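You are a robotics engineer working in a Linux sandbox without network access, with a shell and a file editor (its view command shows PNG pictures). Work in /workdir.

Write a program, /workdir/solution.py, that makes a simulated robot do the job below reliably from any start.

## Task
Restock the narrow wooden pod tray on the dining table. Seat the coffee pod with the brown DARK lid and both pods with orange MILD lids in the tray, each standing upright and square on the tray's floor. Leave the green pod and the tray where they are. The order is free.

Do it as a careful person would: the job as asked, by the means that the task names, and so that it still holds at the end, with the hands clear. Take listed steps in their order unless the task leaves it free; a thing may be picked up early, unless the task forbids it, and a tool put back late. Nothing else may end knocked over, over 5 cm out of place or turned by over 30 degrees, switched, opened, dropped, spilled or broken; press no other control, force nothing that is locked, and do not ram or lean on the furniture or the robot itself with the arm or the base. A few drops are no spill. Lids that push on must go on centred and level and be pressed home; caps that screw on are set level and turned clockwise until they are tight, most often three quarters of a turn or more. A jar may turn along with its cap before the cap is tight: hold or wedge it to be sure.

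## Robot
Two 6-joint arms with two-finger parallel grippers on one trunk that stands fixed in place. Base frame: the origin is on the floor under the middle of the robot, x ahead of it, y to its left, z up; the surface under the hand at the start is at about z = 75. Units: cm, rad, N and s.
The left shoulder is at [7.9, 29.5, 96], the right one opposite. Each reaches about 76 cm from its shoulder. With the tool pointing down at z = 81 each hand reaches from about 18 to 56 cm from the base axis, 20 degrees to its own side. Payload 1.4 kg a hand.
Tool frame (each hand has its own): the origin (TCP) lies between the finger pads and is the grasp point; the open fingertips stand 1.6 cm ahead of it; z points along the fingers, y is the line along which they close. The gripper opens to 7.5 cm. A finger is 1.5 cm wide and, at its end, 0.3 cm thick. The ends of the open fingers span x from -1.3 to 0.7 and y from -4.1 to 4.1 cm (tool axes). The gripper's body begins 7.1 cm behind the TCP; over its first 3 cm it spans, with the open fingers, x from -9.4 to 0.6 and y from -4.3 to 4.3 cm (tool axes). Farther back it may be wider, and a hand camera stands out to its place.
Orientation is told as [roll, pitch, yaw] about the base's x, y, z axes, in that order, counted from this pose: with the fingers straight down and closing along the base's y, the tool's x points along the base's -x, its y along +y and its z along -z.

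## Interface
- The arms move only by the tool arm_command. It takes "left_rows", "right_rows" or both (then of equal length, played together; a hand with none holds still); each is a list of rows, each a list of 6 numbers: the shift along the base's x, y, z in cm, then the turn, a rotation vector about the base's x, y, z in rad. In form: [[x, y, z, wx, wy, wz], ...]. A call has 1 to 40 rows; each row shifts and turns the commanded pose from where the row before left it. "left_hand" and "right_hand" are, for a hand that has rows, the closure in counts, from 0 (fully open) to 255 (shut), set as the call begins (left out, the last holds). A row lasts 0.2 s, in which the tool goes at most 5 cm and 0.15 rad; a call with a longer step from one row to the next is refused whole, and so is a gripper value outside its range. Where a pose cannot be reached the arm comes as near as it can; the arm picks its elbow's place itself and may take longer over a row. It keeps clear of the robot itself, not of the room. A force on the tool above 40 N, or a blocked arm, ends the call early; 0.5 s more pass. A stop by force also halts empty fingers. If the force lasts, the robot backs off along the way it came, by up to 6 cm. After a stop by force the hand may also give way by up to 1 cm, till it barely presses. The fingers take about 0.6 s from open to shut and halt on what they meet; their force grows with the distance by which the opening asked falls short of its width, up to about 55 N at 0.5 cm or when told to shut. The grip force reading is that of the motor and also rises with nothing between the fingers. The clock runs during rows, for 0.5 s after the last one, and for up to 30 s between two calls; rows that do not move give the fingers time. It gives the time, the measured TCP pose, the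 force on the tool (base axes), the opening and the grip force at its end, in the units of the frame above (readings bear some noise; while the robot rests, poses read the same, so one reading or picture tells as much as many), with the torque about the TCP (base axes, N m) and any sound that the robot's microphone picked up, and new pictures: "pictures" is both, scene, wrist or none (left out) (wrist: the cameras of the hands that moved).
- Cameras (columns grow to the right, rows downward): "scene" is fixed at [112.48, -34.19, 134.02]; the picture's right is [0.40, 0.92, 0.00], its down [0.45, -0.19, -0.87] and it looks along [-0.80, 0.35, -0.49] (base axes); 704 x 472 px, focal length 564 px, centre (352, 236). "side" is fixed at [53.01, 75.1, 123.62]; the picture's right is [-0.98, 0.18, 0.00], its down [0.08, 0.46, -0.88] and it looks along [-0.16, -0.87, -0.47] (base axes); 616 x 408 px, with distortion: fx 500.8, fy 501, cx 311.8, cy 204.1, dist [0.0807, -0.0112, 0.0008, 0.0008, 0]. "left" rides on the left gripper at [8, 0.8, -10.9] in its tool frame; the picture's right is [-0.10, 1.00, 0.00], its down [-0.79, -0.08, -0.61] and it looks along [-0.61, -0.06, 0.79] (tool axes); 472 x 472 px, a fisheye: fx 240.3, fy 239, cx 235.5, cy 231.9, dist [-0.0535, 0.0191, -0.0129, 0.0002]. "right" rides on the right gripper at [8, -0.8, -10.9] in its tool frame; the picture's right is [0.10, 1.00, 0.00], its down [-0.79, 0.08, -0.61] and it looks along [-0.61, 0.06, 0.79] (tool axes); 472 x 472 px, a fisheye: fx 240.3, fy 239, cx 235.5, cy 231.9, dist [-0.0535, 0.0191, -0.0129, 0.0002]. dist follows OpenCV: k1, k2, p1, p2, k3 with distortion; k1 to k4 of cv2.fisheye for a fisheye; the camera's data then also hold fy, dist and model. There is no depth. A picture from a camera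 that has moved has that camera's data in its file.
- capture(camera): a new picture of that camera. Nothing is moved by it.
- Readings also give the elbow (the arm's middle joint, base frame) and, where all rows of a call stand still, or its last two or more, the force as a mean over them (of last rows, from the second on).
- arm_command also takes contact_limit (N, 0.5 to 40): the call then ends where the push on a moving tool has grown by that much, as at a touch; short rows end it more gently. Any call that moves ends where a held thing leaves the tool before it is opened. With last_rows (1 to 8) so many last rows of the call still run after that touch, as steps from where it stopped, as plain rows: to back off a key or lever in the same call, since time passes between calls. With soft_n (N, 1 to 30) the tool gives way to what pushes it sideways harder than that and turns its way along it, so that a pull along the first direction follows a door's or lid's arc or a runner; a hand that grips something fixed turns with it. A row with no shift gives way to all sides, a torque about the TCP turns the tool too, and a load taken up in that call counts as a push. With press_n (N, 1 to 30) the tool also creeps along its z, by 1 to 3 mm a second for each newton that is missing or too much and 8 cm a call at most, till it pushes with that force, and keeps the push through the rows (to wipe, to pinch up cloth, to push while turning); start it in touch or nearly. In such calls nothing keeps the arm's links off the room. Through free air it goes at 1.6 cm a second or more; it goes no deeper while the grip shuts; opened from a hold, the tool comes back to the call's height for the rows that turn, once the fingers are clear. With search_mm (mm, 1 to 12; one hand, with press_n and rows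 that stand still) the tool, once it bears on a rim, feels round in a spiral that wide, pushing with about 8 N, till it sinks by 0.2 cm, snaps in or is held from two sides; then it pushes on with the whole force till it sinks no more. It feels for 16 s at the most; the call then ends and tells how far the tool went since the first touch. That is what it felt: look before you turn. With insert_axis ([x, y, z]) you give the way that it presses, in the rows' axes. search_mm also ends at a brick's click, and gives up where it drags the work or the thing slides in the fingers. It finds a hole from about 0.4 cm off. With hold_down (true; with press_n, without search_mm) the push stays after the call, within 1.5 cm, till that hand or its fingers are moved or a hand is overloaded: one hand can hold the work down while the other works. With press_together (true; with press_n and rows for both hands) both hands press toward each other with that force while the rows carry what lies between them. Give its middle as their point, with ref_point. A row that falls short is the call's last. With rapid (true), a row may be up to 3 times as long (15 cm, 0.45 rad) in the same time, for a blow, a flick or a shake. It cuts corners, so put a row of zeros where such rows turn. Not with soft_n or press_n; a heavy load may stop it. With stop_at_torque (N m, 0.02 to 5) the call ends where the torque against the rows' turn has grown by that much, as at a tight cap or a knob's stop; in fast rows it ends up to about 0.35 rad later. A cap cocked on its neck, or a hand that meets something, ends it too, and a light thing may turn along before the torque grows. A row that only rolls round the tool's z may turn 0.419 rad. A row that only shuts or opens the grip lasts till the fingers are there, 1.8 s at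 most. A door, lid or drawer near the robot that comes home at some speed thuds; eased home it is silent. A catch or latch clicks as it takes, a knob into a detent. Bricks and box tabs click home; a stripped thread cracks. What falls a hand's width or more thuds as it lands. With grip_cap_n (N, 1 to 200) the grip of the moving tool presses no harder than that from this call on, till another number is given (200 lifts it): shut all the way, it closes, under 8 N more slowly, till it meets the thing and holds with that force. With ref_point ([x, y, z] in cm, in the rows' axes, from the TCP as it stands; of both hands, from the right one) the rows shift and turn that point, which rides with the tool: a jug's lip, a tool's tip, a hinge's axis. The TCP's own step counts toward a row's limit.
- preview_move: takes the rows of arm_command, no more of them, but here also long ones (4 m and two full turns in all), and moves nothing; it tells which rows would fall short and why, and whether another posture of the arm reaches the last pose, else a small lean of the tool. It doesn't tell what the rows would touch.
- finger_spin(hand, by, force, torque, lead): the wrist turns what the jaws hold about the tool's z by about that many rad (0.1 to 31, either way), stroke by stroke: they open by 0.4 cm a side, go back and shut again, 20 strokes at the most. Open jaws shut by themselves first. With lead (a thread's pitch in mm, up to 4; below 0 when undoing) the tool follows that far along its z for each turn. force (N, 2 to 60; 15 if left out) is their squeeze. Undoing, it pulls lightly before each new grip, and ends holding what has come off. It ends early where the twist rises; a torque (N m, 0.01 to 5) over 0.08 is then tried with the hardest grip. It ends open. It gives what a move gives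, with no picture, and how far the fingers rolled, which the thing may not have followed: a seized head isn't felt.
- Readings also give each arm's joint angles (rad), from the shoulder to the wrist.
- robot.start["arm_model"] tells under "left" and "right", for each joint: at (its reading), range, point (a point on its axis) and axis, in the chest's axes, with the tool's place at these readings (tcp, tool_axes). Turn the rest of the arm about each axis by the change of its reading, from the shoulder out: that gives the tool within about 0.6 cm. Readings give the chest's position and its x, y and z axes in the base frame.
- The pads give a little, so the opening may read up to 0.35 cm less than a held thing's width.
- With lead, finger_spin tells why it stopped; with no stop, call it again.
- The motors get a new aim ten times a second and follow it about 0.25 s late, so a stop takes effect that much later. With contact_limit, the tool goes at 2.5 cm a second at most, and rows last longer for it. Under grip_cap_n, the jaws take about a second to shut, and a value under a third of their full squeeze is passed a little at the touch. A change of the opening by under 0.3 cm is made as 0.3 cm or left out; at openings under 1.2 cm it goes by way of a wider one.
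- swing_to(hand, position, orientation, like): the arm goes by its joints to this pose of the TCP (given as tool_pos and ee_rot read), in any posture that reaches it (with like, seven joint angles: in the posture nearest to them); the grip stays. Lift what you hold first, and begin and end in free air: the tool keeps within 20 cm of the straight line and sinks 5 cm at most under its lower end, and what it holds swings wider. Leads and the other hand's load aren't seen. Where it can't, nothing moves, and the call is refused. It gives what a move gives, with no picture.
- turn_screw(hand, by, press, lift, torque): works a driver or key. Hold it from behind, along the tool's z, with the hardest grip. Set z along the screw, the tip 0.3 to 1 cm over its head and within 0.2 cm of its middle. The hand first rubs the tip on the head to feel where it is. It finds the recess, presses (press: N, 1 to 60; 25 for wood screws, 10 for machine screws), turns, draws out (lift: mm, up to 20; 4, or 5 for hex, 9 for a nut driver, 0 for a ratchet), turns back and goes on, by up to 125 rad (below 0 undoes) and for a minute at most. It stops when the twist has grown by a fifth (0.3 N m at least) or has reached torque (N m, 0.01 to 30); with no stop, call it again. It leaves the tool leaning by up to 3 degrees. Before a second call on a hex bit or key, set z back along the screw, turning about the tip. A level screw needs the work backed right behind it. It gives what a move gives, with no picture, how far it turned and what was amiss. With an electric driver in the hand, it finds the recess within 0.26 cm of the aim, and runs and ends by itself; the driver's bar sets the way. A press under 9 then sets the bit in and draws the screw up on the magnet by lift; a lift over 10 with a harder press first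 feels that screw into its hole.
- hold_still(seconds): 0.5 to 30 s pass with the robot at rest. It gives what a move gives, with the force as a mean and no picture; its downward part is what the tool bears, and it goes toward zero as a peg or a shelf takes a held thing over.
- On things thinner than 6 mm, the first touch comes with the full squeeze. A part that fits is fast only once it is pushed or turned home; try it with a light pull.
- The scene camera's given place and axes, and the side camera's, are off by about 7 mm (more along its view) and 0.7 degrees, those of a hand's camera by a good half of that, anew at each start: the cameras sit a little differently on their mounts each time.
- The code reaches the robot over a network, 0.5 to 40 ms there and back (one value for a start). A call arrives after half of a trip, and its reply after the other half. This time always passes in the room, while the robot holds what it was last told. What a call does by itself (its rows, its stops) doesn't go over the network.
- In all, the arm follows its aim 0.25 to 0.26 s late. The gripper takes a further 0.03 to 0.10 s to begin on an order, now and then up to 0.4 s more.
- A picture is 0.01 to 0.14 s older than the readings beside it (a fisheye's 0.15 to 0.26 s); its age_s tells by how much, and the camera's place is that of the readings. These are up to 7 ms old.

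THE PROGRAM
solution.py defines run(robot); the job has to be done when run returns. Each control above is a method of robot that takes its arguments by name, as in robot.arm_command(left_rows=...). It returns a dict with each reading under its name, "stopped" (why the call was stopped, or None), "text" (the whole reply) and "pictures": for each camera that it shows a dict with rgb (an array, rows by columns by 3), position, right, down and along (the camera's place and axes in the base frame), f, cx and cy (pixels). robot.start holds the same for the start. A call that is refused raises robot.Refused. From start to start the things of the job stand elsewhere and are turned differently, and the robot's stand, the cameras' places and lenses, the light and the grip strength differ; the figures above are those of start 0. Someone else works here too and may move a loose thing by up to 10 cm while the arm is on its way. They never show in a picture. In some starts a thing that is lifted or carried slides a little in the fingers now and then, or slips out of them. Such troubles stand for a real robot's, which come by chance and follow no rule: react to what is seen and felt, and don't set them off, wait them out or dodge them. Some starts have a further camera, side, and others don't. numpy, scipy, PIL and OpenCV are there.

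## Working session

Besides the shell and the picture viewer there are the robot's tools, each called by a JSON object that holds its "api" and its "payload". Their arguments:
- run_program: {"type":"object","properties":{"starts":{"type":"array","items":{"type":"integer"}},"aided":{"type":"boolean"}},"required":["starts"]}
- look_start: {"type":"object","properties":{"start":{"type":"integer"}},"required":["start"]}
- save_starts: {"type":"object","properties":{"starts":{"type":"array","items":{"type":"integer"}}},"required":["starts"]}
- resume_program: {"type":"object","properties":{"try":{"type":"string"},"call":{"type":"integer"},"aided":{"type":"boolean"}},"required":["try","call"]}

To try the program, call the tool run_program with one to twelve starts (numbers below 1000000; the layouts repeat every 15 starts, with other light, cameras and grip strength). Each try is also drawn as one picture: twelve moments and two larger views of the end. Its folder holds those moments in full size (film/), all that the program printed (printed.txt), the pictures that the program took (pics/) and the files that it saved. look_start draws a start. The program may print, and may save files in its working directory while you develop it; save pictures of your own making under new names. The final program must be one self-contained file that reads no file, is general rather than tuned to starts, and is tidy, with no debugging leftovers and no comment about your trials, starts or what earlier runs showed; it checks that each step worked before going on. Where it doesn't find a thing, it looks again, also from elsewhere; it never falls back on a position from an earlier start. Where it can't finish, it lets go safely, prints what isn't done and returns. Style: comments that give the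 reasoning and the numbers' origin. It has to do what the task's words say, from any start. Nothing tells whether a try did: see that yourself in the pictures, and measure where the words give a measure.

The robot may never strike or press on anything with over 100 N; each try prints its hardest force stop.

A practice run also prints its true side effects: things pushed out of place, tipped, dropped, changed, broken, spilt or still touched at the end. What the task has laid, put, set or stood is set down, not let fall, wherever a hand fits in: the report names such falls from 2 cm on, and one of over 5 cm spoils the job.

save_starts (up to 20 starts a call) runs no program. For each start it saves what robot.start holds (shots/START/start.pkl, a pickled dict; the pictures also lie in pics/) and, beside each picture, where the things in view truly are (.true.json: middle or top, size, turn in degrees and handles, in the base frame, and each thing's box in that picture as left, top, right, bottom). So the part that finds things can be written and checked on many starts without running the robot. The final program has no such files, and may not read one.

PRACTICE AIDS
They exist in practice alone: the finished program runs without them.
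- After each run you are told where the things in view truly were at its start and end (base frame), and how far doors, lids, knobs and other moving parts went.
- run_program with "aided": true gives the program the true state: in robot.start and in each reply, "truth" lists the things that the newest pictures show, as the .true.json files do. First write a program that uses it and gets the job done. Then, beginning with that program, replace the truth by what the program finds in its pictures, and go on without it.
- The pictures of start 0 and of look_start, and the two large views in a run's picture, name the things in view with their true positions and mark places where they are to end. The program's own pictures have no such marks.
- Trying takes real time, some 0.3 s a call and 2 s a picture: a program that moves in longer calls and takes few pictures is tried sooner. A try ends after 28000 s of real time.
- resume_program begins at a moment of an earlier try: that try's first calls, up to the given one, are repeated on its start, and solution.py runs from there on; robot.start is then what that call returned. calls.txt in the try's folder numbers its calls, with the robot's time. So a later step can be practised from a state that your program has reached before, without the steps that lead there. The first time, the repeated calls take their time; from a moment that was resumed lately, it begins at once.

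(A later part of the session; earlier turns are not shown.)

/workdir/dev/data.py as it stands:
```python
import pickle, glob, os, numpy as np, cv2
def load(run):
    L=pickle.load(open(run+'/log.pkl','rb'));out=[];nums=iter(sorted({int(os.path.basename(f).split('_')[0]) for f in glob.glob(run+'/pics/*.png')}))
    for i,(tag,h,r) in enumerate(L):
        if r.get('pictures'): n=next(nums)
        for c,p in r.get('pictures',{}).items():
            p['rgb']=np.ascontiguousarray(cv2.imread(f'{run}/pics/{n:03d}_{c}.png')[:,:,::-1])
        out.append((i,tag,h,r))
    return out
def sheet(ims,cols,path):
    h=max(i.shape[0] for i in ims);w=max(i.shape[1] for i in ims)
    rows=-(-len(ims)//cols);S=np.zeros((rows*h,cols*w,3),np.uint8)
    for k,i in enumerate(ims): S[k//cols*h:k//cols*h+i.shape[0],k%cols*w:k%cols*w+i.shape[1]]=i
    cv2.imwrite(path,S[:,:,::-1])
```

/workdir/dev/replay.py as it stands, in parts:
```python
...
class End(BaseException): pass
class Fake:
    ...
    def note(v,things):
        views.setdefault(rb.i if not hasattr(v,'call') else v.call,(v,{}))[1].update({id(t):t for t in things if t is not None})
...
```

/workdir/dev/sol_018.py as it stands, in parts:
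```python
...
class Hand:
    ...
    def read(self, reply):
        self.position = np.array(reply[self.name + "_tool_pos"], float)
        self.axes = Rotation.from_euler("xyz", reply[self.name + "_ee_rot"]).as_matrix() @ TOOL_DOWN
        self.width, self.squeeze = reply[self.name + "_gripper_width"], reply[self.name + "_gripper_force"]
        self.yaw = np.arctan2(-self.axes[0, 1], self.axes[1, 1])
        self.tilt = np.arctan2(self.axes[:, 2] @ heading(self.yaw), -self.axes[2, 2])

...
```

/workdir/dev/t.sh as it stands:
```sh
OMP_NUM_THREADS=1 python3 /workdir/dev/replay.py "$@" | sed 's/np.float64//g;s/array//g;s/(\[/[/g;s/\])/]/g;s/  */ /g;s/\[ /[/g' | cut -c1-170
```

View /workdir/runs/019_start116/film.png

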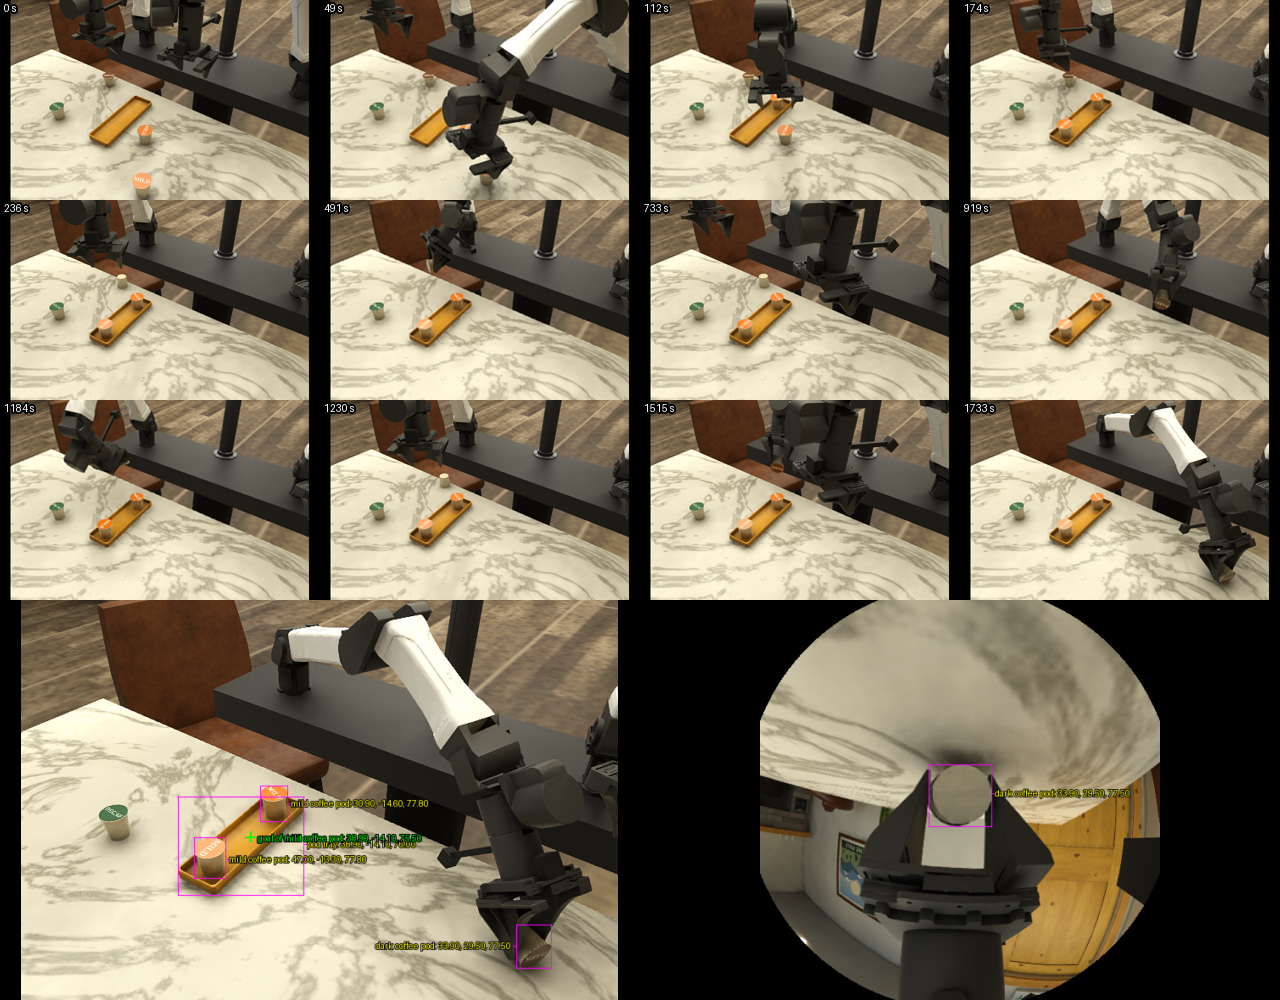

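```bash
cd /workdir; cat dev/replay.py; cat dev/parts/20_view.py
```

```text
import sys,os,glob,pickle,json;sys.path.insert(0,'/workdir/dev')
import numpy as np,cv2
from data import sheet
import importlib.util
np.set_printoptions(precision=2,suppress=True,linewidth=200)
def module(path):
    sp=importlib.util.spec_from_file_location('m',path);m=importlib.util.module_from_spec(sp);sp.loader.exec_module(m);return m
class Lazy(dict):
    def __missing__(s,k):
        if k!='rgb': raise KeyError(k)
        return np.ascontiguousarray(cv2.imread(s['file'])[:,:,::-1])
def load(run,rgb=True):
    L=pickle.load(open(run+'/log.pkl','rb'));nums=iter(sorted({int(os.path.basename(f).split('_')[0]) for f in glob.glob(run+'/pics/*.png')}))
    for n,kw,r in L:
        if r.get('pictures'):
            if not kw.get('extra') or kw['own']: k=next(nums)
            for c,p in r['pictures'].items():
                if kw.get('extra'): k=next(nums)
                while not os.path.exists(f'{run}/pics/{k:03d}_{c}.png'): k=next(nums)
                p['file']=f'{run}/pics/{k:03d}_{c}.png'
                r['pictures'][c]=Lazy(p)
    return L
class End(BaseException): pass
class Fake:
    class Refused(Exception): pass
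    def __init__(s,L,cb=None): s.log=[[0,{}]];s.L=L;s.i=0;s.start=L[0][2];s.cb=cb;s.truth={}
    def __getattr__(s,n):
        def call(**kw):
            s.i+=1
            if s.i>=len(s.L): raise End('log ends')
            m,k,r=s.L[s.i]
            if m!=n or set(k)!=set(kw) or k.get('camera')!=kw.get('camera'): raise End(f'diverged at {s.i}: {m} {list(k)} vs {n} {list(kw)}')
            if 'refused' in r: raise s.Refused(r['refused'])
            if s.cb: s.cb(s.i,n,k,r)
            return r
        return call
def draw(v,things,label=''):
    im=v.lens['rgb'].copy()
    for t in things:
        if t is None: continue
        pts=t.outline(t.local(v.eye()))[0];ok=t.on_edge if len(t.on_edge)==len(pts) else np.ones(len(pts),bool)
        for u,o in zip(v.project(t.world(pts)),ok):
            if np.isfinite(u).all() and abs(u).max()<2000: cv2.circle(im,tuple(np.round(u).astype(int).tolist()),1,(0,0,255) if o else (255,0,0),-1)
    cv2.putText(im,str(label),(5,20),0,.6,(255,0,255),2);return im
def trace(run,lo=0,hi=9999,code=None,quiet=False):
    """replay with prints; returns pictures with overlays by call number"""
    M=module(code or os.environ.get('CODE') or (run+'/solution.py' if os.path.exists(run+'/solution.py') else '/workdir/dev/sol.py'));L=load(run);views={};out=[]
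    def say(*a):
        if lo<=rb.i<=hi and not quiet: print(rb.i,*a)
    def cb(i,n,k,r):
        if i>max(hi,int(os.environ.get('UPTO',9999))): raise End('enough')
        if n=='hold_still':
            for h in last:
                p=np.array(r[h+'_tool_pos'])
                if np.abs(p-last[h]).max()>.1: say(h[0],'settled by',p-last[h])
                last[h]=p
        if n=='arm_command':
            h='left' if 'left_rows' in k else 'right';d=np.sum(k[h+'_rows'],0)[:3];p=np.array(r[h+'_tool_pos']);old=last.get(h,p);last[h]=p
            say(h[0],'cmd',d,'got',p-old,'at',p,'F',r[h+'_force'],'w',r[h+'_gripper_width'],r['stopped'] or '')
        for t in r.get('truth',[]) if r.get('pictures') else []:
            if 'tray' in t['name']:
                c=np.array(t.get('centre',t.get('top'))[:2]);o=rb.truth.get('tray')
                if o is not None and np.linalg.norm(c-o[0])>.15: say('   TRUE tray moved',o,c,t['yaw'])
                rb.truth['tray']=(c,t['yaw'])
    last={};rb=Fake(L,cb)
    fit0,look0,desc0,nm0=M.fit,M.look,M.descend,M.Planner.next_move
    def note(v,things):
        views.setdefault(rb.i if not hasattr(v,'call') else v.call,(v,{}))[1].update({id(t):t for t in things if t is not None})
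    init0=M.View.__init__
    def init(s,*a,**k): init0(s,*a,**k);s.call=rb.i;note(s,[])
    M.View.__init__=init
    depth=[0]
    def look(v,*a,**k):
        depth[0]+=1;s=look0(v,*a,**k);depth[0]-=1;note(v,s.pods+[s.tray])
        say('   look',v.call,'fix',v.fix*[57.3,57.3,1],'tray',s.tray and (s.tray.origin[:2],round(np.degrees(s.tray.yaw())),round(s.tray.support(),2)),*[f'{p.colour[0]}{p.origin[:2]}'+(f'L{np.degrees(p.lean()):.0f}' if p.lean()>.02 else '') for p in s.pods]);return s
    def fit(v,things,*a,**k):
        res=fit0(v,things,*a,**k)
        if not depth[0] and not isinstance(things[0],M.Fingers):
            note(v,things);t=things[0];say('      fit',type(t).__name__,t.origin,f'sup {t.support():.2f} n {t.on_edge.sum()} lean {np.degrees(np.arccos(min(t.axes[2,2],1))):.0f} fix',v.fix*[57.3,57.3,1])
        return res
    def nm(s,*a,**k):
        m=nm0(s,*a,**k);say('   plan',m and (m.name,round(m.cost,1),m.pod.origin,m.goal.origin,np.degrees([*m.grip,*m.put]).round()));return m
    M.look=look;M.fit=fit;M.Planner.next_move=nm;M.print=lambda *a:say('PRINT',*a)
    try: M.run(rb) if not hasattr(M,'_run') else M._run(rb)
    except End as e: print('END',e)
    return M,L,views
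if __name__=='__main__':
    a=sys.argv;M,L,views=trace(a[1],int(a[2]),int(a[3]))
    if len(a)>4:
        ims=[draw(views[int(i)][0],views[int(i)][1].values(),i) for i in a[4].split(',')];sheet(ims,3,'/workdir/dev/m0.png')

# ------------------------------------------------------------------ pictures

class View:
    """One picture: its camera, its colour maps, and a correction of its pose.

    The correction (fix) is a tilt about the base's x and y around a pivot, and
    a lift. It makes the table lie level at TABLE_Z. For a hand's camera the
    pivot is the TCP, so what is measured near the fingers holds for the arm's
    readings, however far off these are.
    """

    def __init__(self, picture, hand=None):
        self.lens, self.fixed = picture, hand is None
        self.expected = np.zeros(3)
        if self.fixed:
            self.origin = np.array(picture["position"], float)
            self.axes = np.array([picture[k] for k in ("right", "down", "along")], float).T
            self.pivot = self.origin
            self.doubt = np.array([0.012, 0.012, 0.7])      # given: 0.7 degrees, 7 mm
        else:
            self.origin = hand.position + hand.axes @ hand.camera_origin
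            self.axes = hand.axes @ hand.camera_axes
            self.pivot = hand.position
            self.doubt = np.array([0.05, 0.05, 0.6])        # given: 2 to 6 degrees, some mm
        self.limit = 3.5 * self.doubt
        if hand is not None and hand.fix is not None:
            # Most of an arm's error stays with it from one posture to the next.
            self.expected, self.doubt = hand.fix * [0.7, 0.7, 1], np.array([0.035, 0.035, 0.3])
        self.fix = self.expected
        self.map_colours(picture["rgb"])
        self.fingers = np.zeros_like(self.hidden)
        for finger in hand.finger_corners() if hand is not None else []:
            self.hide(finger, self.fingers)
        self.hidden = np.maximum(self.hidden, self.fingers)

    def corrected(self, origin, axes, fix=None):
        """The true pose of something that rides with the camera and is read to be here."""
        fix = self.fix if fix is None else fix
        tilt = turn([fix[0], fix[1], 0.0])
        return self.pivot + tilt @ (origin - self.pivot) + fix[2] * UP, tilt @ axes

    def camera(self, fix=None):
        return self.corrected(self.origin, self.axes, fix)

    def eye(self):
        return self.camera()[0]

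    def plausible(self):
        return bool((np.abs(self.fix) < self.limit).all())

    def project(self, points, fix=None):
        origin, axes = self.camera(fix)
        x, y, z = np.moveaxis((points - origin) @ axes, -1, 0)
        lens, k = self.lens, self.lens.get("dist")
        if lens.get("model") == "fisheye":
            off = np.hypot(x, y) + 1e-9
            angle = np.arctan2(off, z)
            seen = np.minimum(angle, 1.35)      # the polynomial folds back far outside the picture
            gain = (seen * np.polyval([k[3], k[2], k[1], k[0], 1], seen ** 2) + angle - seen) / off
            x, y = x * gain, y * gain
        else:
            x, y = x / np.maximum(z, 1e-3), y / np.maximum(z, 1e-3)
            if k is not None:
                r2 = np.minimum(x * x + y * y, 1.5)
                gain = np.polyval([k[4], k[1], k[0], 1], r2)
                x, y = (x * gain + 2 * k[2] * x * y + k[3] * (r2 + 2 * x * x),
                        y * gain + 2 * k[3] * x * y + k[2] * (r2 + 2 * y * y))
        return np.stack([lens["cx"] + lens["f"] * x, lens["cy"] + lens.get("fy", lens["f"]) * y], -1)

    def scale(self, point):
        """Pixels per cm at this point."""
        return self.lens["f"] / np.linalg.norm(point - self.eye(), axis=-1)

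    @staticmethod
    def sample(image, pixels, outside=0.0):
        """The image's values at these pixels, which come in an array of any shape."""
        flat = np.clip(pixels.reshape(-1, 2), -9, 9999).astype(np.float32)
        rows = np.pad(flat, ((0, -len(flat) % 256), (0, 0))).reshape(-1, 256, 2)
        values = cv2.remap(image, rows, None, cv2.INTER_LINEAR, borderValue=(outside,) * 3)
        return values.reshape(-1, *image.shape[2:])[:len(flat)].reshape(pixels.shape[:-1] + image.shape[2:])

    def table_white(self, rgb):
        """The marble's colour in this picture, to take out exposure and cast."""
        x, y = np.meshgrid(np.arange(32.0, 80.0), np.arange(-45.0, 45.0))
        colours = self.sample(rgb, self.project(np.stack([x, y, x * 0 + TABLE_Z], -1))).reshape(-1, 3)
        colours = colours[colours.min(1) > 10]
        if len(colours) < 100:
            colours = rgb.reshape(-1, 3) + 1
        colours = colours[colours.min(1) > 0.6 * np.percentile(colours.min(1), 85)]
        unclipped = colours[colours.max(1) < 250]
        tints = unclipped if len(unclipped) > 20 else colours
        return np.median(tints / tints.mean(1, keepdims=True), 0) * np.median(colours.mean(1))

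    def map_colours(self, rgb):
        """How much each pixel looks like a warm lid, the green lid, wood or table.

        (R - G) / (R - B) hardly changes under shadow or white glare. It is 0.33
        to 0.46 on the wood, 0.3 on a cup and 0.5 to 0.7 on orange and brown
        lids. Where the red channel clips, both drop, the more the paler they get.
        """
        raw = cv2.GaussianBlur(rgb.astype(np.float32), (0, 0), 0.7)
        self.colour = (raw / self.table_white(raw)).astype(np.float32)
        r, g, b = np.moveaxis(self.colour, -1, 0)
        strength = (r - b) / (r + 0.1)
        hue = (r - g) / np.maximum(r - b, 1e-3)
        clipped = ramp(raw[..., 0], 244, 252) * np.interp(strength, [0.1, 0.2, 0.35, 0.7], [0, 0.2, 0.2, 0.06])
        # Clipped marble turns greenish when balanced, so green must show in the raw colours too.
        green = np.minimum((g - r) / (g + 0.1), (raw[..., 1] - raw[..., 0]) / (raw[..., 1] + 20) + 0.03)
        light = self.colour.mean(-1)
        self.maps = {
            "warm": ramp(hue + clipped, 0.45, 0.50) * ramp(strength, 0.04, 0.11),
            "green": ramp(green, 0.04, 0.10) * ramp(g - b, -0.04, 0.0),
            "wood": (1 - ramp(hue + np.minimum(clipped, 0.07), 0.45, 0.50)) * ramp(strength, 0.22, 0.40),
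            "tinted": ramp(strength, 0.22, 0.40),       # takes in shaded wood, which turns as red as a lid
            "table": ramp(light, 0.38, 0.48) * (1 - ramp(strength, 0.15, 0.25)),
            "finger": (1 - ramp(light, 0.40, 0.60)) * (1 - ramp(strength, 0.20, 0.35)),
        }
        # The robot is black and grey; what lies behind it is unknown.
        self.hidden = ((light < 0.33) & (np.abs(strength) < 0.16) & (green < 0.08)).astype(np.float32)

    def hide(self, points, mask=None):
        """Mark what lies behind the convex body with these corners as unknown."""
        mask = self.hidden if mask is None else mask
        hull = cv2.convexHull(np.clip(self.project(points), -2000, 2000).round().astype(np.int32))
        cv2.fillConvexPoly(mask, hull, 1.0)
        cv2.polylines(mask, [hull], True, 1.0, 2)

    def sharpness(self, points):
        """Pixels per cm of table at these points, the foreshortened way."""
        return -unit(points - self.eye())[..., 2] * self.scale(points)

    def tells(self, points):
        """Which of these points on the table are seen steeply and closely enough to tell."""
        rays = unit(points - self.eye())
        return (rays[..., 2] < -0.14) & (self.sharpness(points) > 1.0) & (rays @ self.camera()[1][:, 2] > 0.3)

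    def say(self, points):
        """How much this view counts for a faint shape at these points: its pixels per cm over 3."""
        clear = self.sample(cv2.dilate(self.hidden, np.ones((15, 15))), self.project(points), 1.0) < 0.1
        return self.tells(points) * clear * np.maximum(self.scale(points) - 3, 0)

    @cached_property
    def grain(self):
        """Each pixel's slope of light and tint, as the cosine and sine of twice its direction.

        Slopes under 1.2 % a pixel fade out, for the cameras' noise is about that.
        """
        r, _, b = np.moveaxis(self.colour, -1, 0)
        dy, dx = np.gradient(np.dstack([np.log(self.colour.mean(-1) + 0.1), (r - b) / (r + 0.1)]), axis=(0, 1))
        xx, yy, xy = (dx * dx).sum(-1), (dy * dy).sum(-1), (dx * dy).sum(-1)
        gain = (1 - cv2.dilate(self.hidden, np.ones((5, 5)))) / (xx + yy + 0.012 ** 2)
        return np.dstack([(xx - yy) * gain, 2 * xy * gain]).astype(np.float32)

    def edge_across(self, pixels, normals):
        """1 where an edge runs across the normal, -1 where one runs along it, 0 where there is none."""
        x, y = np.moveaxis(normals, -1, 0)
        return (self.sample(self.grain, pixels) * np.stack([x * x - y * y, 2 * x * y], -1)).sum(-1)

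    def find_edges(self, pixels, normals, reach, colour, plain, hidden):
        """Along each outward normal, find where this colour ends, within reach pixels.

        The colour map tells which edge is meant; at the points marked plain, any
        clear edge will do. The steepest change next to it tells where it is, to
        a fraction of a pixel. Gives the offsets, which of them are edges, and
        which could be seen.
        """
        half = int(np.ceil(2 * reach))
        steps = np.arange(-half - 6, half + 7) * 0.5
        line = pixels[:, None] + normals[:, None] * steps[:, None]

        def band(values, first, last):
            return np.mean([values[:, 6 + k:7 + 2 * half + k] for k in range(first, last + 1)], 0)

        likeness, rgb = self.sample(self.maps[colour], line), self.sample(self.colour, line)
        blocked = band(self.sample(hidden, line, 1.0), -2, 6) > 0.25
        change = band(rgb, 1, 2) - band(rgb, -2, -1)
        # The tray's shadow begins at its foot, so there only a change of tint counts.
        slope = np.abs(change[..., 0] - change[..., 2]) if colour == "tinted" else np.linalg.norm(change, axis=-1)
        contrast = np.linalg.norm(band(rgb, 2, 5) - band(rgb, -5, -2), axis=-1)
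        drop = np.where(np.reshape(plain, (-1, 1)), slope / (slope + 0.07),
                        band(likeness, -6, -2) - band(likeness, 2, 6)) * ~blocked
        offsets = steps[6:-6]
        best = np.argmax(drop - 0.25 * np.abs(offsets) / reach, 1)
        weight = slope ** 4 * (np.abs(offsets - offsets[best, None]) <= 2) + 1e-12
        rows = np.arange(len(best))
        found = (drop[rows, best] > 0.4) & (contrast[rows, best] > 0.09)
        return (weight * offsets).sum(1) / weight.sum(1), found, found | ~blocked[:, half]
```

```bash
cd /workdir; cat dev/parts/30_things.py
```

```text
# --------------------------------------------------- things and their outlines

FREE = 10.0     # a doubt so wide that it holds nothing back


class Thing:
    """A body of known shape at origin and axes, to be fitted to a picture.

    doubt says how far it may be from there (x, y, z and turns about them; 0
    is fixed). outline(eye) gives, in its own frame, points on its outline as
    seen from the eye, the outline's direction there, points inside it, and
    which of them are plain edges that no colour map shows.
    """

    def __init__(self, origin, axes, doubt):
        self.origin, self.axes, self.doubt = np.array(origin, float), axes, np.array(doubt, float)
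        self.weight = 0.0       # how much its sighting counts in the map
        # For each point of the outline, after a fit:
        self.on_edge = self.in_sight = np.zeros(1, bool)

    def support(self):
        """The share of its outline in sight that lies on an edge."""
        return self.on_edge.sum() / max(self.in_sight.sum(), 1)

    def belied(self, support):
        """Is enough of its outline in sight to tell, and has it less than this support?"""
        return self.in_sight.sum() > 10 and self.support() < support

    def world(self, points):
        return self.origin + points @ self.axes.T

    def local(self, points):
        return (points - self.origin) @ self.axes


class Pod(Thing):
    """Its origin is the middle of its lid, and its z points out of the lid."""

    def __init__(self, origin, colour, axes=np.eye(3), doubt=(FREE, FREE, 0.1, 0, 0, 0)):
        super().__init__(origin, axes, doubt)
        self.colour = colour

    def outline(self, eye):
        angles = np.linspace(0, 2 * np.pi, 40, endpoint=False)
        return circle(LID_RADIUS, 0, angles), circle(1, 0, angles + np.pi / 2), np.zeros((40, 3)), False

    def corners(self, margin=0.0):
        angles = np.linspace(0, 2 * np.pi, 16, endpoint=False)
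        return self.world(np.vstack([circle(POD_RADIUS + margin, margin, angles),
                                     circle(FOOT_RADIUS + margin, -POD_HEIGHT - margin, angles)]))

    def shows_letters(self, view):
        """Lids carry white letters, which lookalike patches of floor or chair lack."""
        angles = np.linspace(0, 2 * np.pi, 30, endpoint=False)
        spots = np.vstack([circle(radius, 0, angles) for radius in (0.3, 0.7, 1.1, 1.5, 1.8)])
        blue = view.sample(view.colour, view.project(self.world(spots)))[:, 2]
        return np.ptp(np.percentile(blue, [20, 92])) > 0.06 and np.percentile(blue, 92) > 0.25

    def foot(self):
        return self.origin - POD_HEIGHT * self.axes[:, 2]

    def middle(self):
        return self.origin - POD_HEIGHT / 2 * self.axes[:, 2]

    def bottom(self):
        return self.corners()[:, 2].min()

    def lean(self):
        return np.arccos(np.clip(self.axes[2, 2], -1, 1))

    def fallen(self):
        return self.lean() > 0.6        # from here on its weight hangs outside its foot


class WholePod(Pod):
    """A pod fitted by its cup as well: for close views, where the lid may be edge-on or turned away."""

    @staticmethod
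    def shows_lid(eye):
        return eye[2] > 0.2 * np.linalg.norm(eye)

    def outline(self, eye):
        taper = (NECK_RADIUS - FOOT_RADIUS) / POD_HEIGHT
        facing = np.arctan2(eye[1], eye[0])
        # The cup's side is seen within this angle of the part that faces the eye.
        half = np.arccos(np.clip((NECK_RADIUS + taper * eye[2]) / np.hypot(eye[0], eye[1]), -1, 1))
        depths = np.linspace(-0.7, 0.4 - POD_HEIGHT, 10)
        parts = []
        for angle in (facing - half, facing + half) if 0.6 < half < 2.6 else ():
            side = circle(NECK_RADIUS + taper * depths, 0, np.full(10, angle)) + depths[:, None] * UP
            parts.append((side, np.tile(unit(side[0] - side[-1]), (10, 1)), depths[:, None] * UP))
        # The outline follows an end's near arc, or its far arc if that end faces the eye.
        near, far = (middle + np.linspace(-0.8, 0.8, 14) * width
                     for middle, width in ((facing, half), (facing + np.pi, np.pi - half)))
        lid_shows = self.shows_lid(eye)
        ends = [(FOOT_RADIUS, -POD_HEIGHT, far if eye[2] < -POD_HEIGHT else near)] if half > 0.6 else []
        if eye[2] + POD_HEIGHT < -0.2 * np.linalg.norm(eye):
            ends.append((FOOT_RADIUS, -POD_HEIGHT, near))       # the foot shows all round
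        if not lid_shows:
            ends.append((POD_RADIUS, 0, far if eye[2] > 0 else near))
        for radius, z, angles in ends:
            parts.append((circle(radius, z, angles), circle(1, 0, angles + np.pi / 2),
                          np.tile(-POD_HEIGHT / 2 * UP, (14, 1))))
        plain = sum(len(part[0]) for part in parts)
        if lid_shows:
            parts.append(super().outline(eye)[:3])
        points, along, inside = map(np.vstack, zip(*parts))
        return points, along, inside, np.arange(len(points)) < plain


class HeldPod(WholePod):
    """In the hand's shade a brown lid turns black. Its place is well known there, so any edge will do."""

    def outline(self, eye):
        return *super().outline(eye)[:3], True


class Tray(Thing):
    """Its origin is under its middle, on the table, and its x runs along it."""

    colour = "tinted"

    def __init__(self, x, y, yaw, doubt=(FREE, FREE, 0, 0, 0, 1)):
        super().__init__([x, y, TABLE_Z], turn(yaw * UP), doubt)

    def outline(self, eye):
        a, b = TRAY_SIZE[:2] / 2 - TRAY_CORNER
        # 30 points along each side, then 16 round each end, its corners included.
        bends = np.r_[-1.1, -0.8, -0.5, np.zeros(10), 0.5, 0.8, 1.1]
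        across = np.r_[[-b] * 3, np.linspace(-b, b, 10), [b] * 3]
        core = np.array([(x, s * b, 0) for s in (1, -1) for x in np.linspace(-a, a, 30)]
                        + [(s * a, s * y, 0) for s in (1, -1) for y in across])
        out = circle(1, 0, np.r_[[np.pi / 2] * 30, [-np.pi / 2] * 30, bends, bends + np.pi])
        points = core + TRAY_CORNER * out
        # A wall that faces the eye ends where the ray grazes its rounded foot, any other at its rim.
        facing = ((eye - points) * out).sum(1)[:, None]
        radius = np.where(facing > 0, TRAY_FOOT, TRAY_RIM)
        centre = points - radius * out + np.where(facing > 0, radius, TRAY_SIZE[2] - radius) * UP
        points = centre + radius * unit((eye[2] - TRAY_SIZE[2] / 2) * out - facing * UP)
        return points, np.cross(UP, out), points - out, False

    def yaw(self):
        return np.arctan2(self.axes[1, 0], self.axes[0, 0])

    def turned_from(self, other):
        """Its yaw less the other's; both ends of a tray are alike."""
        return (self.yaw() - other.yaw() + np.pi / 2) % np.pi - np.pi / 2

    def matches(self, other):
        """Do these agree within the errors of two cameras? 6 degrees of a hand's are 6 cm across the table."""
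        return apart(self.origin, other.origin) < 8.0 and abs(self.turned_from(other)) < 0.22

    def pinned(self):
        """Did the fit find three of its four walls? Pods may well cover the fourth."""
        walls = np.add.reduceat(self.on_edge.astype(int), [0, 30, 60, 76])
        return self.support() > 0.7 and np.sort(walls)[1] >= 4 and walls.sum() >= 24

    def holds(self, point, margin=0.0):
        """Is this point over the tray's floor, margin or more from its walls?"""
        return bool((np.abs(self.local(point)[:2]) < TRAY_SIZE[:2] / 2 - TRAY_WALL - margin).all())


def outline_pixels(view, thing):
    """A thing's outline in its own frame and in the picture, its outward normals, its plain points."""
    points, along, inside, plain = thing.outline(thing.local(view.eye()))
    pixels = view.project(thing.world(points))
    normals = unit(view.project(thing.world(points + 0.02 * along)) - pixels)[:, ::-1] * [1, -1]
    normals *= np.sign((normals * (pixels - view.project(thing.world(inside)))).sum(1))[:, None]
    return points, pixels, normals, plain


def fit(view, things, reaches, hidden=None, covariance=None):
    """Move the things, and correct the view, till their outlines lie on edges.

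    There is one round for each reach (cm): look for edges that far from the
    outlines, then solve for the poses that meet them, weighed against the doubts.
    Gives the covariance that is left; an earlier one may be added to the doubts.
    """
    hidden = view.hidden if hidden is None else hidden
    starts = [(thing.origin, thing.axes) for thing in things]
    doubt = np.concatenate([view.doubt] + [thing.doubt for thing in things])
    state = np.concatenate([view.fix - view.expected, np.zeros(6 * len(things))])
    free = np.flatnonzero(doubt)
    prior = np.linalg.inv(np.diag(doubt[free] ** 2) + (0 if covariance is None else covariance))

    def pose(i, state):
        change = state[3 + 6 * i:9 + 6 * i]
        return starts[i][0] + change[:3], turn(change[3:]) @ starts[i][1]

    for reach in reaches:
        matches = []
        for i, thing in enumerate(things):
            points, pixels, normals, plain = outline_pixels(view, thing)
            scale = view.scale(thing.world(points)).mean()
            mask = hidden
            if isinstance(thing, Tray):     # pods cover parts of the tray's outline
                mask = hidden.copy()
                for pod in things:
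                    if isinstance(pod, Pod):
                        view.hide(pod.corners(), mask)
            span = max(2.0, reach * scale)
            offsets, found, thing.in_sight = view.find_edges(pixels, normals, span, thing.colour, plain, mask)
            thing.on_edge = found & (np.abs(offsets) < max(1.2, 0.1 * scale))
            goals = pixels + normals * offsets[:, None]
            matches.append((points[found], normals[found], goals[found], np.full(found.sum(), span / 4)))

        def misfit(state):
            parts = []
            for i, (points, normals, goals, _) in enumerate(matches):
                origin, axes = pose(i, state)
                pixels = view.project(origin + points @ axes.T, view.expected + state[:3])
                parts.append(((pixels - goals) * normals).sum(1))
            return np.concatenate(parts)

        spread = np.concatenate([match[3] for match in matches])
        error = misfit(state)
        slope = np.stack([(misfit(state + 1e-4 * np.eye(len(state))[k]) - error) / 1e-4 for k in free], 1)
        step = np.zeros(len(free))
        for widen in (3, 1.5, 1, 1):
            # Stray edges (letters, shadows) get little weight. Neighbouring points
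            # share their errors, so each counts as good to three times the spread.
            weight = 1 / (1 + ((error + slope @ step) / (widen * spread)) ** 2) / (3 * spread) ** 2
            normal = slope.T @ (slope * weight[:, None]) + prior
            step = -np.linalg.solve(normal, slope.T @ (weight * error) + prior @ state[free])
        state[free] += step
        view.fix = view.expected + state[:3]
        for i, thing in enumerate(things):
            thing.origin, thing.axes = pose(i, state)
    return np.linalg.inv(normal)


class Tracker:
    """Follows one thing through a hand's views on its way down.

    One view, above all a slanting one, mixes up range, height and tilt. The
    arm's errors change little over a short move, so views from several heights
    sort them out. This is a Kalman filter, with fit() as its update.
    """

    def __init__(self, view, thing, drift, hidden):
        self.thing, self.drift, self.view = thing, np.array(drift), view
        self.covariance = fit(view, [thing], (0.6, 0.4, 0.25, 0.15, 0.15), hidden)

    def update(self, view, hidden):
        view.fix = view.expected = self.view.fix
        view.doubt, self.thing.doubt = np.array([0.008, 0.008, 0.08]), self.drift
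        self.covariance = fit(view, [self.thing], (1.4, 1.0, 0.7, 0.4, 0.25, 0.15, 0.15), hidden, self.covariance)
        self.view = view


def table_grid(step, z):
    x, y = np.meshgrid(np.arange(*WORK_X, step), np.arange(*WORK_Y, step), indexing="ij")
    return np.stack([x, y, np.full(x.shape, z)], -1)


def fit_tray(view, tray):
    """Fit the tray from a rough pose. If that fails, the view is left as it was.

    Its long sides hold it everywhere but lengthwise, so it is slid along them
    to where its whole outline has wood within and none without.
    """
    before = view.fix
    fit(view, [tray], (2.0, 1.5, 1.0, 0.6))
    start, best = tray.origin, (-np.inf, None)
    for shift in np.arange(-9, 9.1, 0.5):
        tray.origin = start + shift * tray.axes[:, 0]
        points, pixels, normals, _ = outline_pixels(view, tray)
        depth = (0.3 * view.scale(tray.world(points)) + 1)[:, None] * normals
        inner, outer = (view.sample(view.maps["wood"], pixels + s * depth) for s in (-1, 1))
        bare = view.sample(view.maps["table"], pixels - depth)
        shown = 1 - view.sample(view.hidden, pixels, 1.0)
        # Only an end can tell; the sides just must not run out over bare table.
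        score = (shown * (inner - outer))[60:].sum() - (shown * bare).sum() - 0.1 * abs(shift)
        if score > best[0]:
            best = (score, tray.origin)
    tray.origin = best[1]
    fit(view, [tray], (0.8, 0.5, 0.3, 0.25, 0.25))
    if tray.pinned() and view.plausible():
        return tray
    view.fix = before
    return None


def find_tray(view):
    """Search the table for a wooden oblong with marble round it, and fit the tray."""
    cell = 0.5
    grid = table_grid(cell, TABLE_Z + TRAY_SIZE[2] / 2)
    pixels = view.project(grid)
    shown = (1 - view.sample(view.hidden, pixels, 1.0)) * view.tells(grid)
    wood, table = (view.sample(view.maps[k], pixels) * shown for k in ("wood", "table"))
    x, y = np.meshgrid(*[np.arange(-32, 33) * cell] * 2, indexing="ij")
    best = (0.0, None)
    for yaw in np.radians(np.arange(0, 180, 5)):
        beyond = np.maximum(np.abs(x * np.cos(yaw) + y * np.sin(yaw)) - TRAY_SIZE[0] / 2,
                            np.abs(y * np.cos(yaw) - x * np.sin(yaw)) - TRAY_SIZE[1] / 2)
        inner, outer = (beyond < 0).astype(np.float32), ((beyond > 0.7) & (beyond < 2.7)).astype(np.float32)
        score = (cv2.filter2D(wood - 0.5 * table, -1, inner / inner.sum(), borderType=cv2.BORDER_CONSTANT)
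                 + cv2.filter2D(0.3 * table - wood, -1, outer / outer.sum(), borderType=cv2.BORDER_CONSTANT))
        if score.max() > best[0]:
            best = (score.max(), (*grid.reshape(-1, 3)[score.argmax(), :2], yaw))
    return fit_tray(view, Tray(*best[1])) if best[0] > 0.35 else None


def find_lids(view, colour, axes, z, doubt):
    """Search the table for lids of this colour, turned by axes, with their middle at z."""
    spots = table_grid(0.5, z).reshape(-1, 3)
    rays = spots - view.eye()
    pixels = view.project(spots)
    # A lid seen at under 8 degrees is too thin to tell.
    keep = ((view.sample(cv2.blur(view.maps[colour], (7, 7)), pixels) > 0.2)
            & (-unit(rays) @ axes[:, 2] > 0.14) & view.tells(spots))
    if not keep.any():
        return []
    spots, pixels = spots[keep], pixels[keep]
    angles = np.linspace(0, 2 * np.pi, 20, endpoint=False)
    rim = view.project(spots[:, None] + circle(LID_RADIUS, 0, angles) @ axes.T) - pixels[:, None]
    scores = 0
    for size in (0.85, 1.0, 1.18):      # an error in the camera's tilt changes the range
        inner, outer = (pixels[:, None] + rim * size * share for share in (0.78, 1.3))
        drop = view.sample(view.maps[colour], inner) - view.sample(view.maps[colour], outer)
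        scores = np.maximum(scores, drop.mean(1))
    pods, before = [], view.fix
    for _ in range(12):
        k = int(np.argmax(scores))
        if scores[k] < 0.3:
            break
        scores[np.linalg.norm(spots - spots[k], axis=1) < 2.5] = 0
        pod = Pod(spots[k], colour, axes, doubt)
        fit(view, [pod], (0.8, 0.5, 0.3, 0.2, 0.2))
        real = view.plausible() and pod.support() > 0.6 and pod.in_sight.mean() > 0.55 and pod.shows_letters(view)
        # Undo this one lid's correction of the view, but keep the lid on its ray.
        (eye, fitted), view.fix = view.camera(), before
        ray = view.camera()[1] @ fitted.T @ (pod.origin - eye)
        pod.origin = view.eye() + ray * (z - view.eye()[2]) / min(ray[2], -1e-3)
        if real and all(apart(pod.origin, other.origin) > 3 for other in pods):
            pods.append(pod)
    return pods
```

```bash
cd /workdir; cat dev/parts/35_scene.py dev/parts/37_fallen.py
```

```text
# -------------------------------------------------------------------- the map

class Scene:
    """The tray (or None) and the pods: as one view shows them, or as a map of several."""

    def __init__(self, tray, pods, view=None):
        self.tray, self.pods, self.view = tray, pods, view

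    def coloured(self, colour):
        return [pod for pod in self.pods if pod.colour == colour]

    def nearest(self, pod, within):
        """This scene's pod that stands for that one, or None."""
        near = [other for other in self.coloured(pod.colour) if apart(other.middle(), pod.middle()) < within]
        return min(near, key=lambda other: apart(other.middle(), pod.middle()), default=None)

    def rules_out(self, pod, origin):
        """Has this view a better sight of that place than the pod had, and no such lid there?"""
        view = self.view
        # A pale link of an arm, in a fixed camera's way, would pass for bare table.
        if view is None or view.fixed or pod.fallen():
            return False
        if not view.tells(origin) or view.sharpness(origin) ** 2 < pod.weight:
            return False
        angles = np.linspace(0, 2 * np.pi, 24, endpoint=False)
        pixels = view.project(origin + np.vstack([circle(radius, 0, angles) for radius in (0.7, 1.5, 2.3)]))
        return (view.sample(view.hidden, pixels, 1.0).mean() < 0.1
                and view.sample(view.maps[pod.colour], pixels).mean() < 0.05)


def look(view, known=None):
    """What one picture shows. known is the map so far, if there is one."""
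    def standing():
        return [pod for colour in WANTED
                for pod in find_lids(view, colour, np.eye(3), TABLE_Z + POD_HEIGHT, (FREE, FREE, 0.3, 0, 0, 0))]

    # A pod before the tray's wall would pass for its end, so pods are blanked out first.
    pods, hidden = standing(), view.hidden.copy()
    for pod in pods + (known.pods if known is not None else []):
        view.hide(pod.corners(0.2))
    tray = None
    if known is not None and known.tray is not None:
        tray = fit_tray(view, Tray(*known.tray.origin[:2], known.tray.yaw()))
    tray = tray or find_tray(view)
    view.hidden = hidden
    if tray is not None:
        pods = standing()       # again, now that the tray has levelled the view
    for pod in pods:
        if tray is not None and tray.holds(pod.origin):
            ray = pod.origin - view.eye()
            pod.origin = pod.origin + ray * TRAY_FLOOR / ray[2]
        pod.doubt[2] = 0.1
    for pod in known.pods if known is not None else []:
        spot = laid_over(pod.middle(), known.tray, tray)
        if pod.fallen() and view.say(spot) > 4:
            pod = resting(spot, pod.axes, tray)
            score, shift = match(view, pod, 3.6)
            if score > 0.3:
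                # It may have rolled, or lean on the tray's wall.
                pod = WholePod(pod.origin + shift, "warm", pod.axes, (FREE, FREE, 0.15, 0.1, 0.1, 0.2))
                pods = [other for other in pods if apart(other.origin, pod.origin) > 4.0] + [pod]
    things = pods + ([tray] if tray is not None else [])
    if things:
        fit(view, things, (0.6, 0.4, 0.25, 0.2, 0.2))
    for thing in things:
        thing.weight = view.sharpness(thing.origin) ** 2
    return Scene(tray, pods, view)


def laid_over(points, source, target):
    """Points of a view that shows the tray as source, for one that shows it as target.

    Each camera is off by some centimetres as a whole, and this takes it out.
    """
    if source is None or target is None or not source.matches(target):
        return points
    return target.origin + (points - source.origin) @ turn(target.turned_from(source) * UP).T


def merge(scenes, wanted):
    """One map from several scenes, with at most the wanted number of pods of each colour."""
    trays, tray = [scene.tray for scene in scenes if scene.tray is not None], None
    if trays:
        best = max(trays, key=lambda a: sum(b.weight for b in trays if a.matches(b)))
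        group = [other for other in trays if best.matches(other)]
        poses = [(*other.origin[:2], best.yaw() + other.turned_from(best)) for other in group]
        tray = Tray(*np.average(poses, axis=0, weights=[other.weight for other in group]))
    sightings = [(pod, laid_over(pod.origin, scene.tray, tray)) for scene in scenes for pod in scene.pods]
    groups = []
    for pod, origin in sorted(sightings, key=lambda sighting: -sighting[0].weight):
        # Two pods cannot be nearer than their width, so nearer sightings are of one pod.
        group = next((g for g in groups if apart(g[0][1], origin) < 1.7 * POD_RADIUS), None)
        if group is None:
            groups.append([(pod, origin)])
        elif group[0][0].colour == pod.colour:
            group.append((pod, origin))
    pods = []
    for group in sorted(groups, key=lambda g: -sum(pod.weight for pod, _ in g)):
        best = group[0][0]
        pod = Pod(np.average([origin for _, origin in group], axis=0, weights=[p.weight for p, _ in group]),
                  best.colour, best.axes)
        pod.weight = best.weight
        if not any(scene.rules_out(pod, laid_over(pod.origin, tray, scene.tray))
                   for scene in scenes if not any(sighting in scene.pods for sighting, _ in group)):
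            pods.append(pod)
    return Scene(tray, [pod for colour, count in wanted.items()
                        for pod in [pod for pod in pods if pod.colour == colour][:count]])


def bareness(view):
    """This view's votes for marble in twelve directions round each of the SPOTS.

    They look 8 cm out, so that a pod which rolls a little stays on the table.
    """
    rings = SPOTS[:, None] + 8 * heading(np.linspace(0, 2 * np.pi, 12, endpoint=False))
    pixels = view.project(rings)
    weight = view.tells(rings) * view.sharpness(rings) ** 2 * (1 - view.sample(view.hidden, pixels, 1.0))
    return weight * (view.sample(view.maps["table"], pixels) - 0.6)


# ---------------------------------------------------------------- fallen pods

# The ways a pod can rest: upright, on its lid, and on its side in 24 directions.
RESTS = [np.eye(3), turn([np.pi, 0, 0])] + [turn(LYING * heading(yaw)) for yaw in np.radians(np.arange(0, 360, 15))]


def resting(place, axes, tray=None):
    """A pod that rests with its middle over this place, turned by axes."""
    pod = WholePod(place + POD_HEIGHT / 2 * axes[:, 2], "warm", axes)
    pod.origin[2] += TABLE_Z - pod.bottom() + (TRAY_FLOOR if tray is not None and tray.holds(place) else 0)
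    return pod


def match(view, pod, reach):
    """Slide the pod up to reach cm over the table, to where the picture looks most like it.

    Its cream cup has the marble's colour, so shape has to tell: edges that run
    with the outline, no vein across the cup, and the lid where it should show.
    Gives the score (marble gets up to about 0.35, a pod 0.4 to 1) and the shift.
    """
    steps = np.arange(-reach, reach + 0.1, 0.2)
    shifts = np.stack(np.meshgrid(steps, steps, 0.0), -1).reshape(-1, 3)
    slides = (view.project(pod.middle() + shifts) - view.project(pod.middle()))[:, None]
    _, pixels, normals, plain = outline_pixels(view, pod)
    lengths = np.linalg.norm(np.gradient(pixels, axis=0), axis=1).clip(0, 0.4 * view.scale(pod.origin))
    scores = view.edge_across(pixels + slides, normals) @ lengths / lengths.sum()

    eye = pod.local(view.eye())
    angles, depths = np.meshgrid(np.arctan2(eye[1], eye[0]) + np.linspace(-0.7, 0.7, 4), np.linspace(1, 3.8, 5))
    cup = view.project(pod.world(circle(1.95, 0, angles.ravel()) - depths.reshape(-1, 1) * UP)) + slides
    veins = np.maximum(view.edge_across(cup, unit(view.project(pod.origin) - view.project(pod.foot()))), 0)
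    scores -= np.hypot(*unit(eye)[:2]) * (0.5 * veins + view.sample(view.maps["warm"], cup)).mean(1)
    if not np.all(plain):
        lid = view.project(pod.world(circle(1.7, 0, np.linspace(0, 2 * np.pi, 12, endpoint=False)))) + slides
        scores += 0.5 * (view.sample(view.maps["warm"], lid).mean(1) - 0.5)
    scores -= 0.08 * np.linalg.norm(shifts, axis=1) / reach
    return scores.max(), shifts[scores.argmax()]


def likely_places(scenes, tray):
    """The 20 places that are most plainly ringed by edges, 1.8 to 3 cm out, in all the views."""
    grid = table_grid(0.7, TABLE_Z + POD_RADIUS)
    outward = heading(np.linspace(0, 2 * np.pi, 24, endpoint=False))[:, :2]
    votes = np.zeros(grid.shape[:2])
    for scene in scenes:
        view, spots = scene.view, laid_over(grid, tray, scene.tray)
        pixels, steps = view.project(spots)[..., None, :], view.scale(spots)[..., None, None] * outward
        ring = np.max([view.edge_across(pixels + radius * steps, outward)
                       for radius in np.arange(1.8, 3.1, 0.2)], 0).mean(-1)
        ring, say = cv2.dilate(ring, np.ones((3, 3))), view.say(spots)
        if say.any():
            votes += say * (ring - np.median(ring[say > 0]))
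    places = []
    for _ in range(20):
        places.append(grid.reshape(-1, 3)[votes.argmax()])
        votes[np.linalg.norm(grid - places[-1], axis=-1) < 2.5] = -np.inf
    return places


def weigh(scenes, tray, place):
    """The evidence of all views for a pod near this place, and its likeliest rest there."""
    evidence, shifts, total = np.zeros(len(RESTS)), np.zeros((len(RESTS), 3)), 1e-9
    for scene in scenes:
        spot = laid_over(place, tray, scene.tray)
        say = scene.view.say(spot)
        for k, axes in enumerate(RESTS if say > 0 else ()):
            score, shift = match(scene.view, resting(spot, axes, scene.tray), 2.0)
            evidence[k] += say * (score - 0.25)
            shifts[k] += say * shift
        total += say
    k = evidence.argmax()
    # Chance scores add up as a square root. Marble then stays under 0.3.
    return evidence[k] / np.sqrt(total + 4), resting(place + shifts[k] / total, RESTS[k], tray)


def with_fallen(known, scenes, count):
    """The map, with up to count warm pods that are sought anew, however they may rest."""
    for scene in scenes:
        for pod in scene.coloured("green"):
            scene.view.hide(pod.corners(0.2))
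    standing = known.coloured("warm")
    places = [pod.middle() for pod in standing] + likely_places(scenes, known.tray)
    weighed = sorted((weigh(scenes, known.tray, place) for place in places), key=lambda pair: -pair[0])
    pods = []
    # One view can take a lying pod's lid for a standing one's, so those come last.
    for pod in [pod for evidence, pod in weighed if evidence > 0.45] + standing:
        if all(apart(pod.middle(), other.middle()) > 4.0 for other in pods):
            pods.append(pod)
    return Scene(known.tray, pods[:count] + known.coloured("green"))
```

```bash
cd /workdir; CODE=dev/sol_018.py sh dev/t.sh runs/019_start116 203 266 209,213,216,219,222,225 | tail -70
```

```text
Still running in the background as job /tmp/bash_jobs.1000/0a30bbbef52c (pid 4459).
```

```bash
cat /tmp/bash_jobs.1000/0a30bbbef52c/rc /tmp/bash_jobs.1000/0a30bbbef52c/stdout /tmp/bash_jobs.1000/0a30bbbef52c/stderr | tail -80; ps aux --sort=-%cpu | head -6 | cut -c1-200; free -m
```

```text
USER       PID %CPU %MEM    VSZ   RSS TTY      STAT START   TIME COMMAND
root      4010  0.4  0.0      0     0 ?        I    17:41   0:06 [kdamond.0]
root         1  0.3  0.3  65692 13336 ?        S<Ll 02:31   3:29 /process_api --firecracker-init --addr 0.0.0.0:2024 --max-ws-buffer-size 32768 --block-local-connections --log-vsock-port 5002 --contro
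root        43  0.0  0.0      0     0 ?        SN   02:31   0:05 [khugepaged]
               total        used        free      shared  buff/cache   available
Mem:            3984        3427         603          13         154         557
Swap:              0           0           0cat: /tmp/bash_jobs.1000/0a30bbbef52c/rc: No such file or directory
```

```bash
kill -- -$(cat /tmp/bash_jobs.1000/0a30bbbef52c/pid); sleep 2; cd /workdir; python3 - <<'E'
s=open('dev/replay.py').read()
s=s.replace("""    def note(v,things):
""","""    def note(v,things):
        if not lo<=getattr(v,'call',rb.i)<=hi or (KEEP is not None and getattr(v,'call',rb.i) not in KEEP): return
""").replace("class End(BaseException)","KEEP=None\nclass End(BaseException)").replace("a=sys.argv;M,L","a=sys.argv;KEEP=[int(i) for i in a[4].split(',')] if len(a)>4 else [];M,L")
open('dev/replay.py','w').write(s)
E
CODE=dev/sol_018.py timeout 500 sh dev/t.sh runs/019_start116 203 241 209,213,216,219,222,225 | tail -70
```

```text
bash: kill: (-4459) - No such process
```

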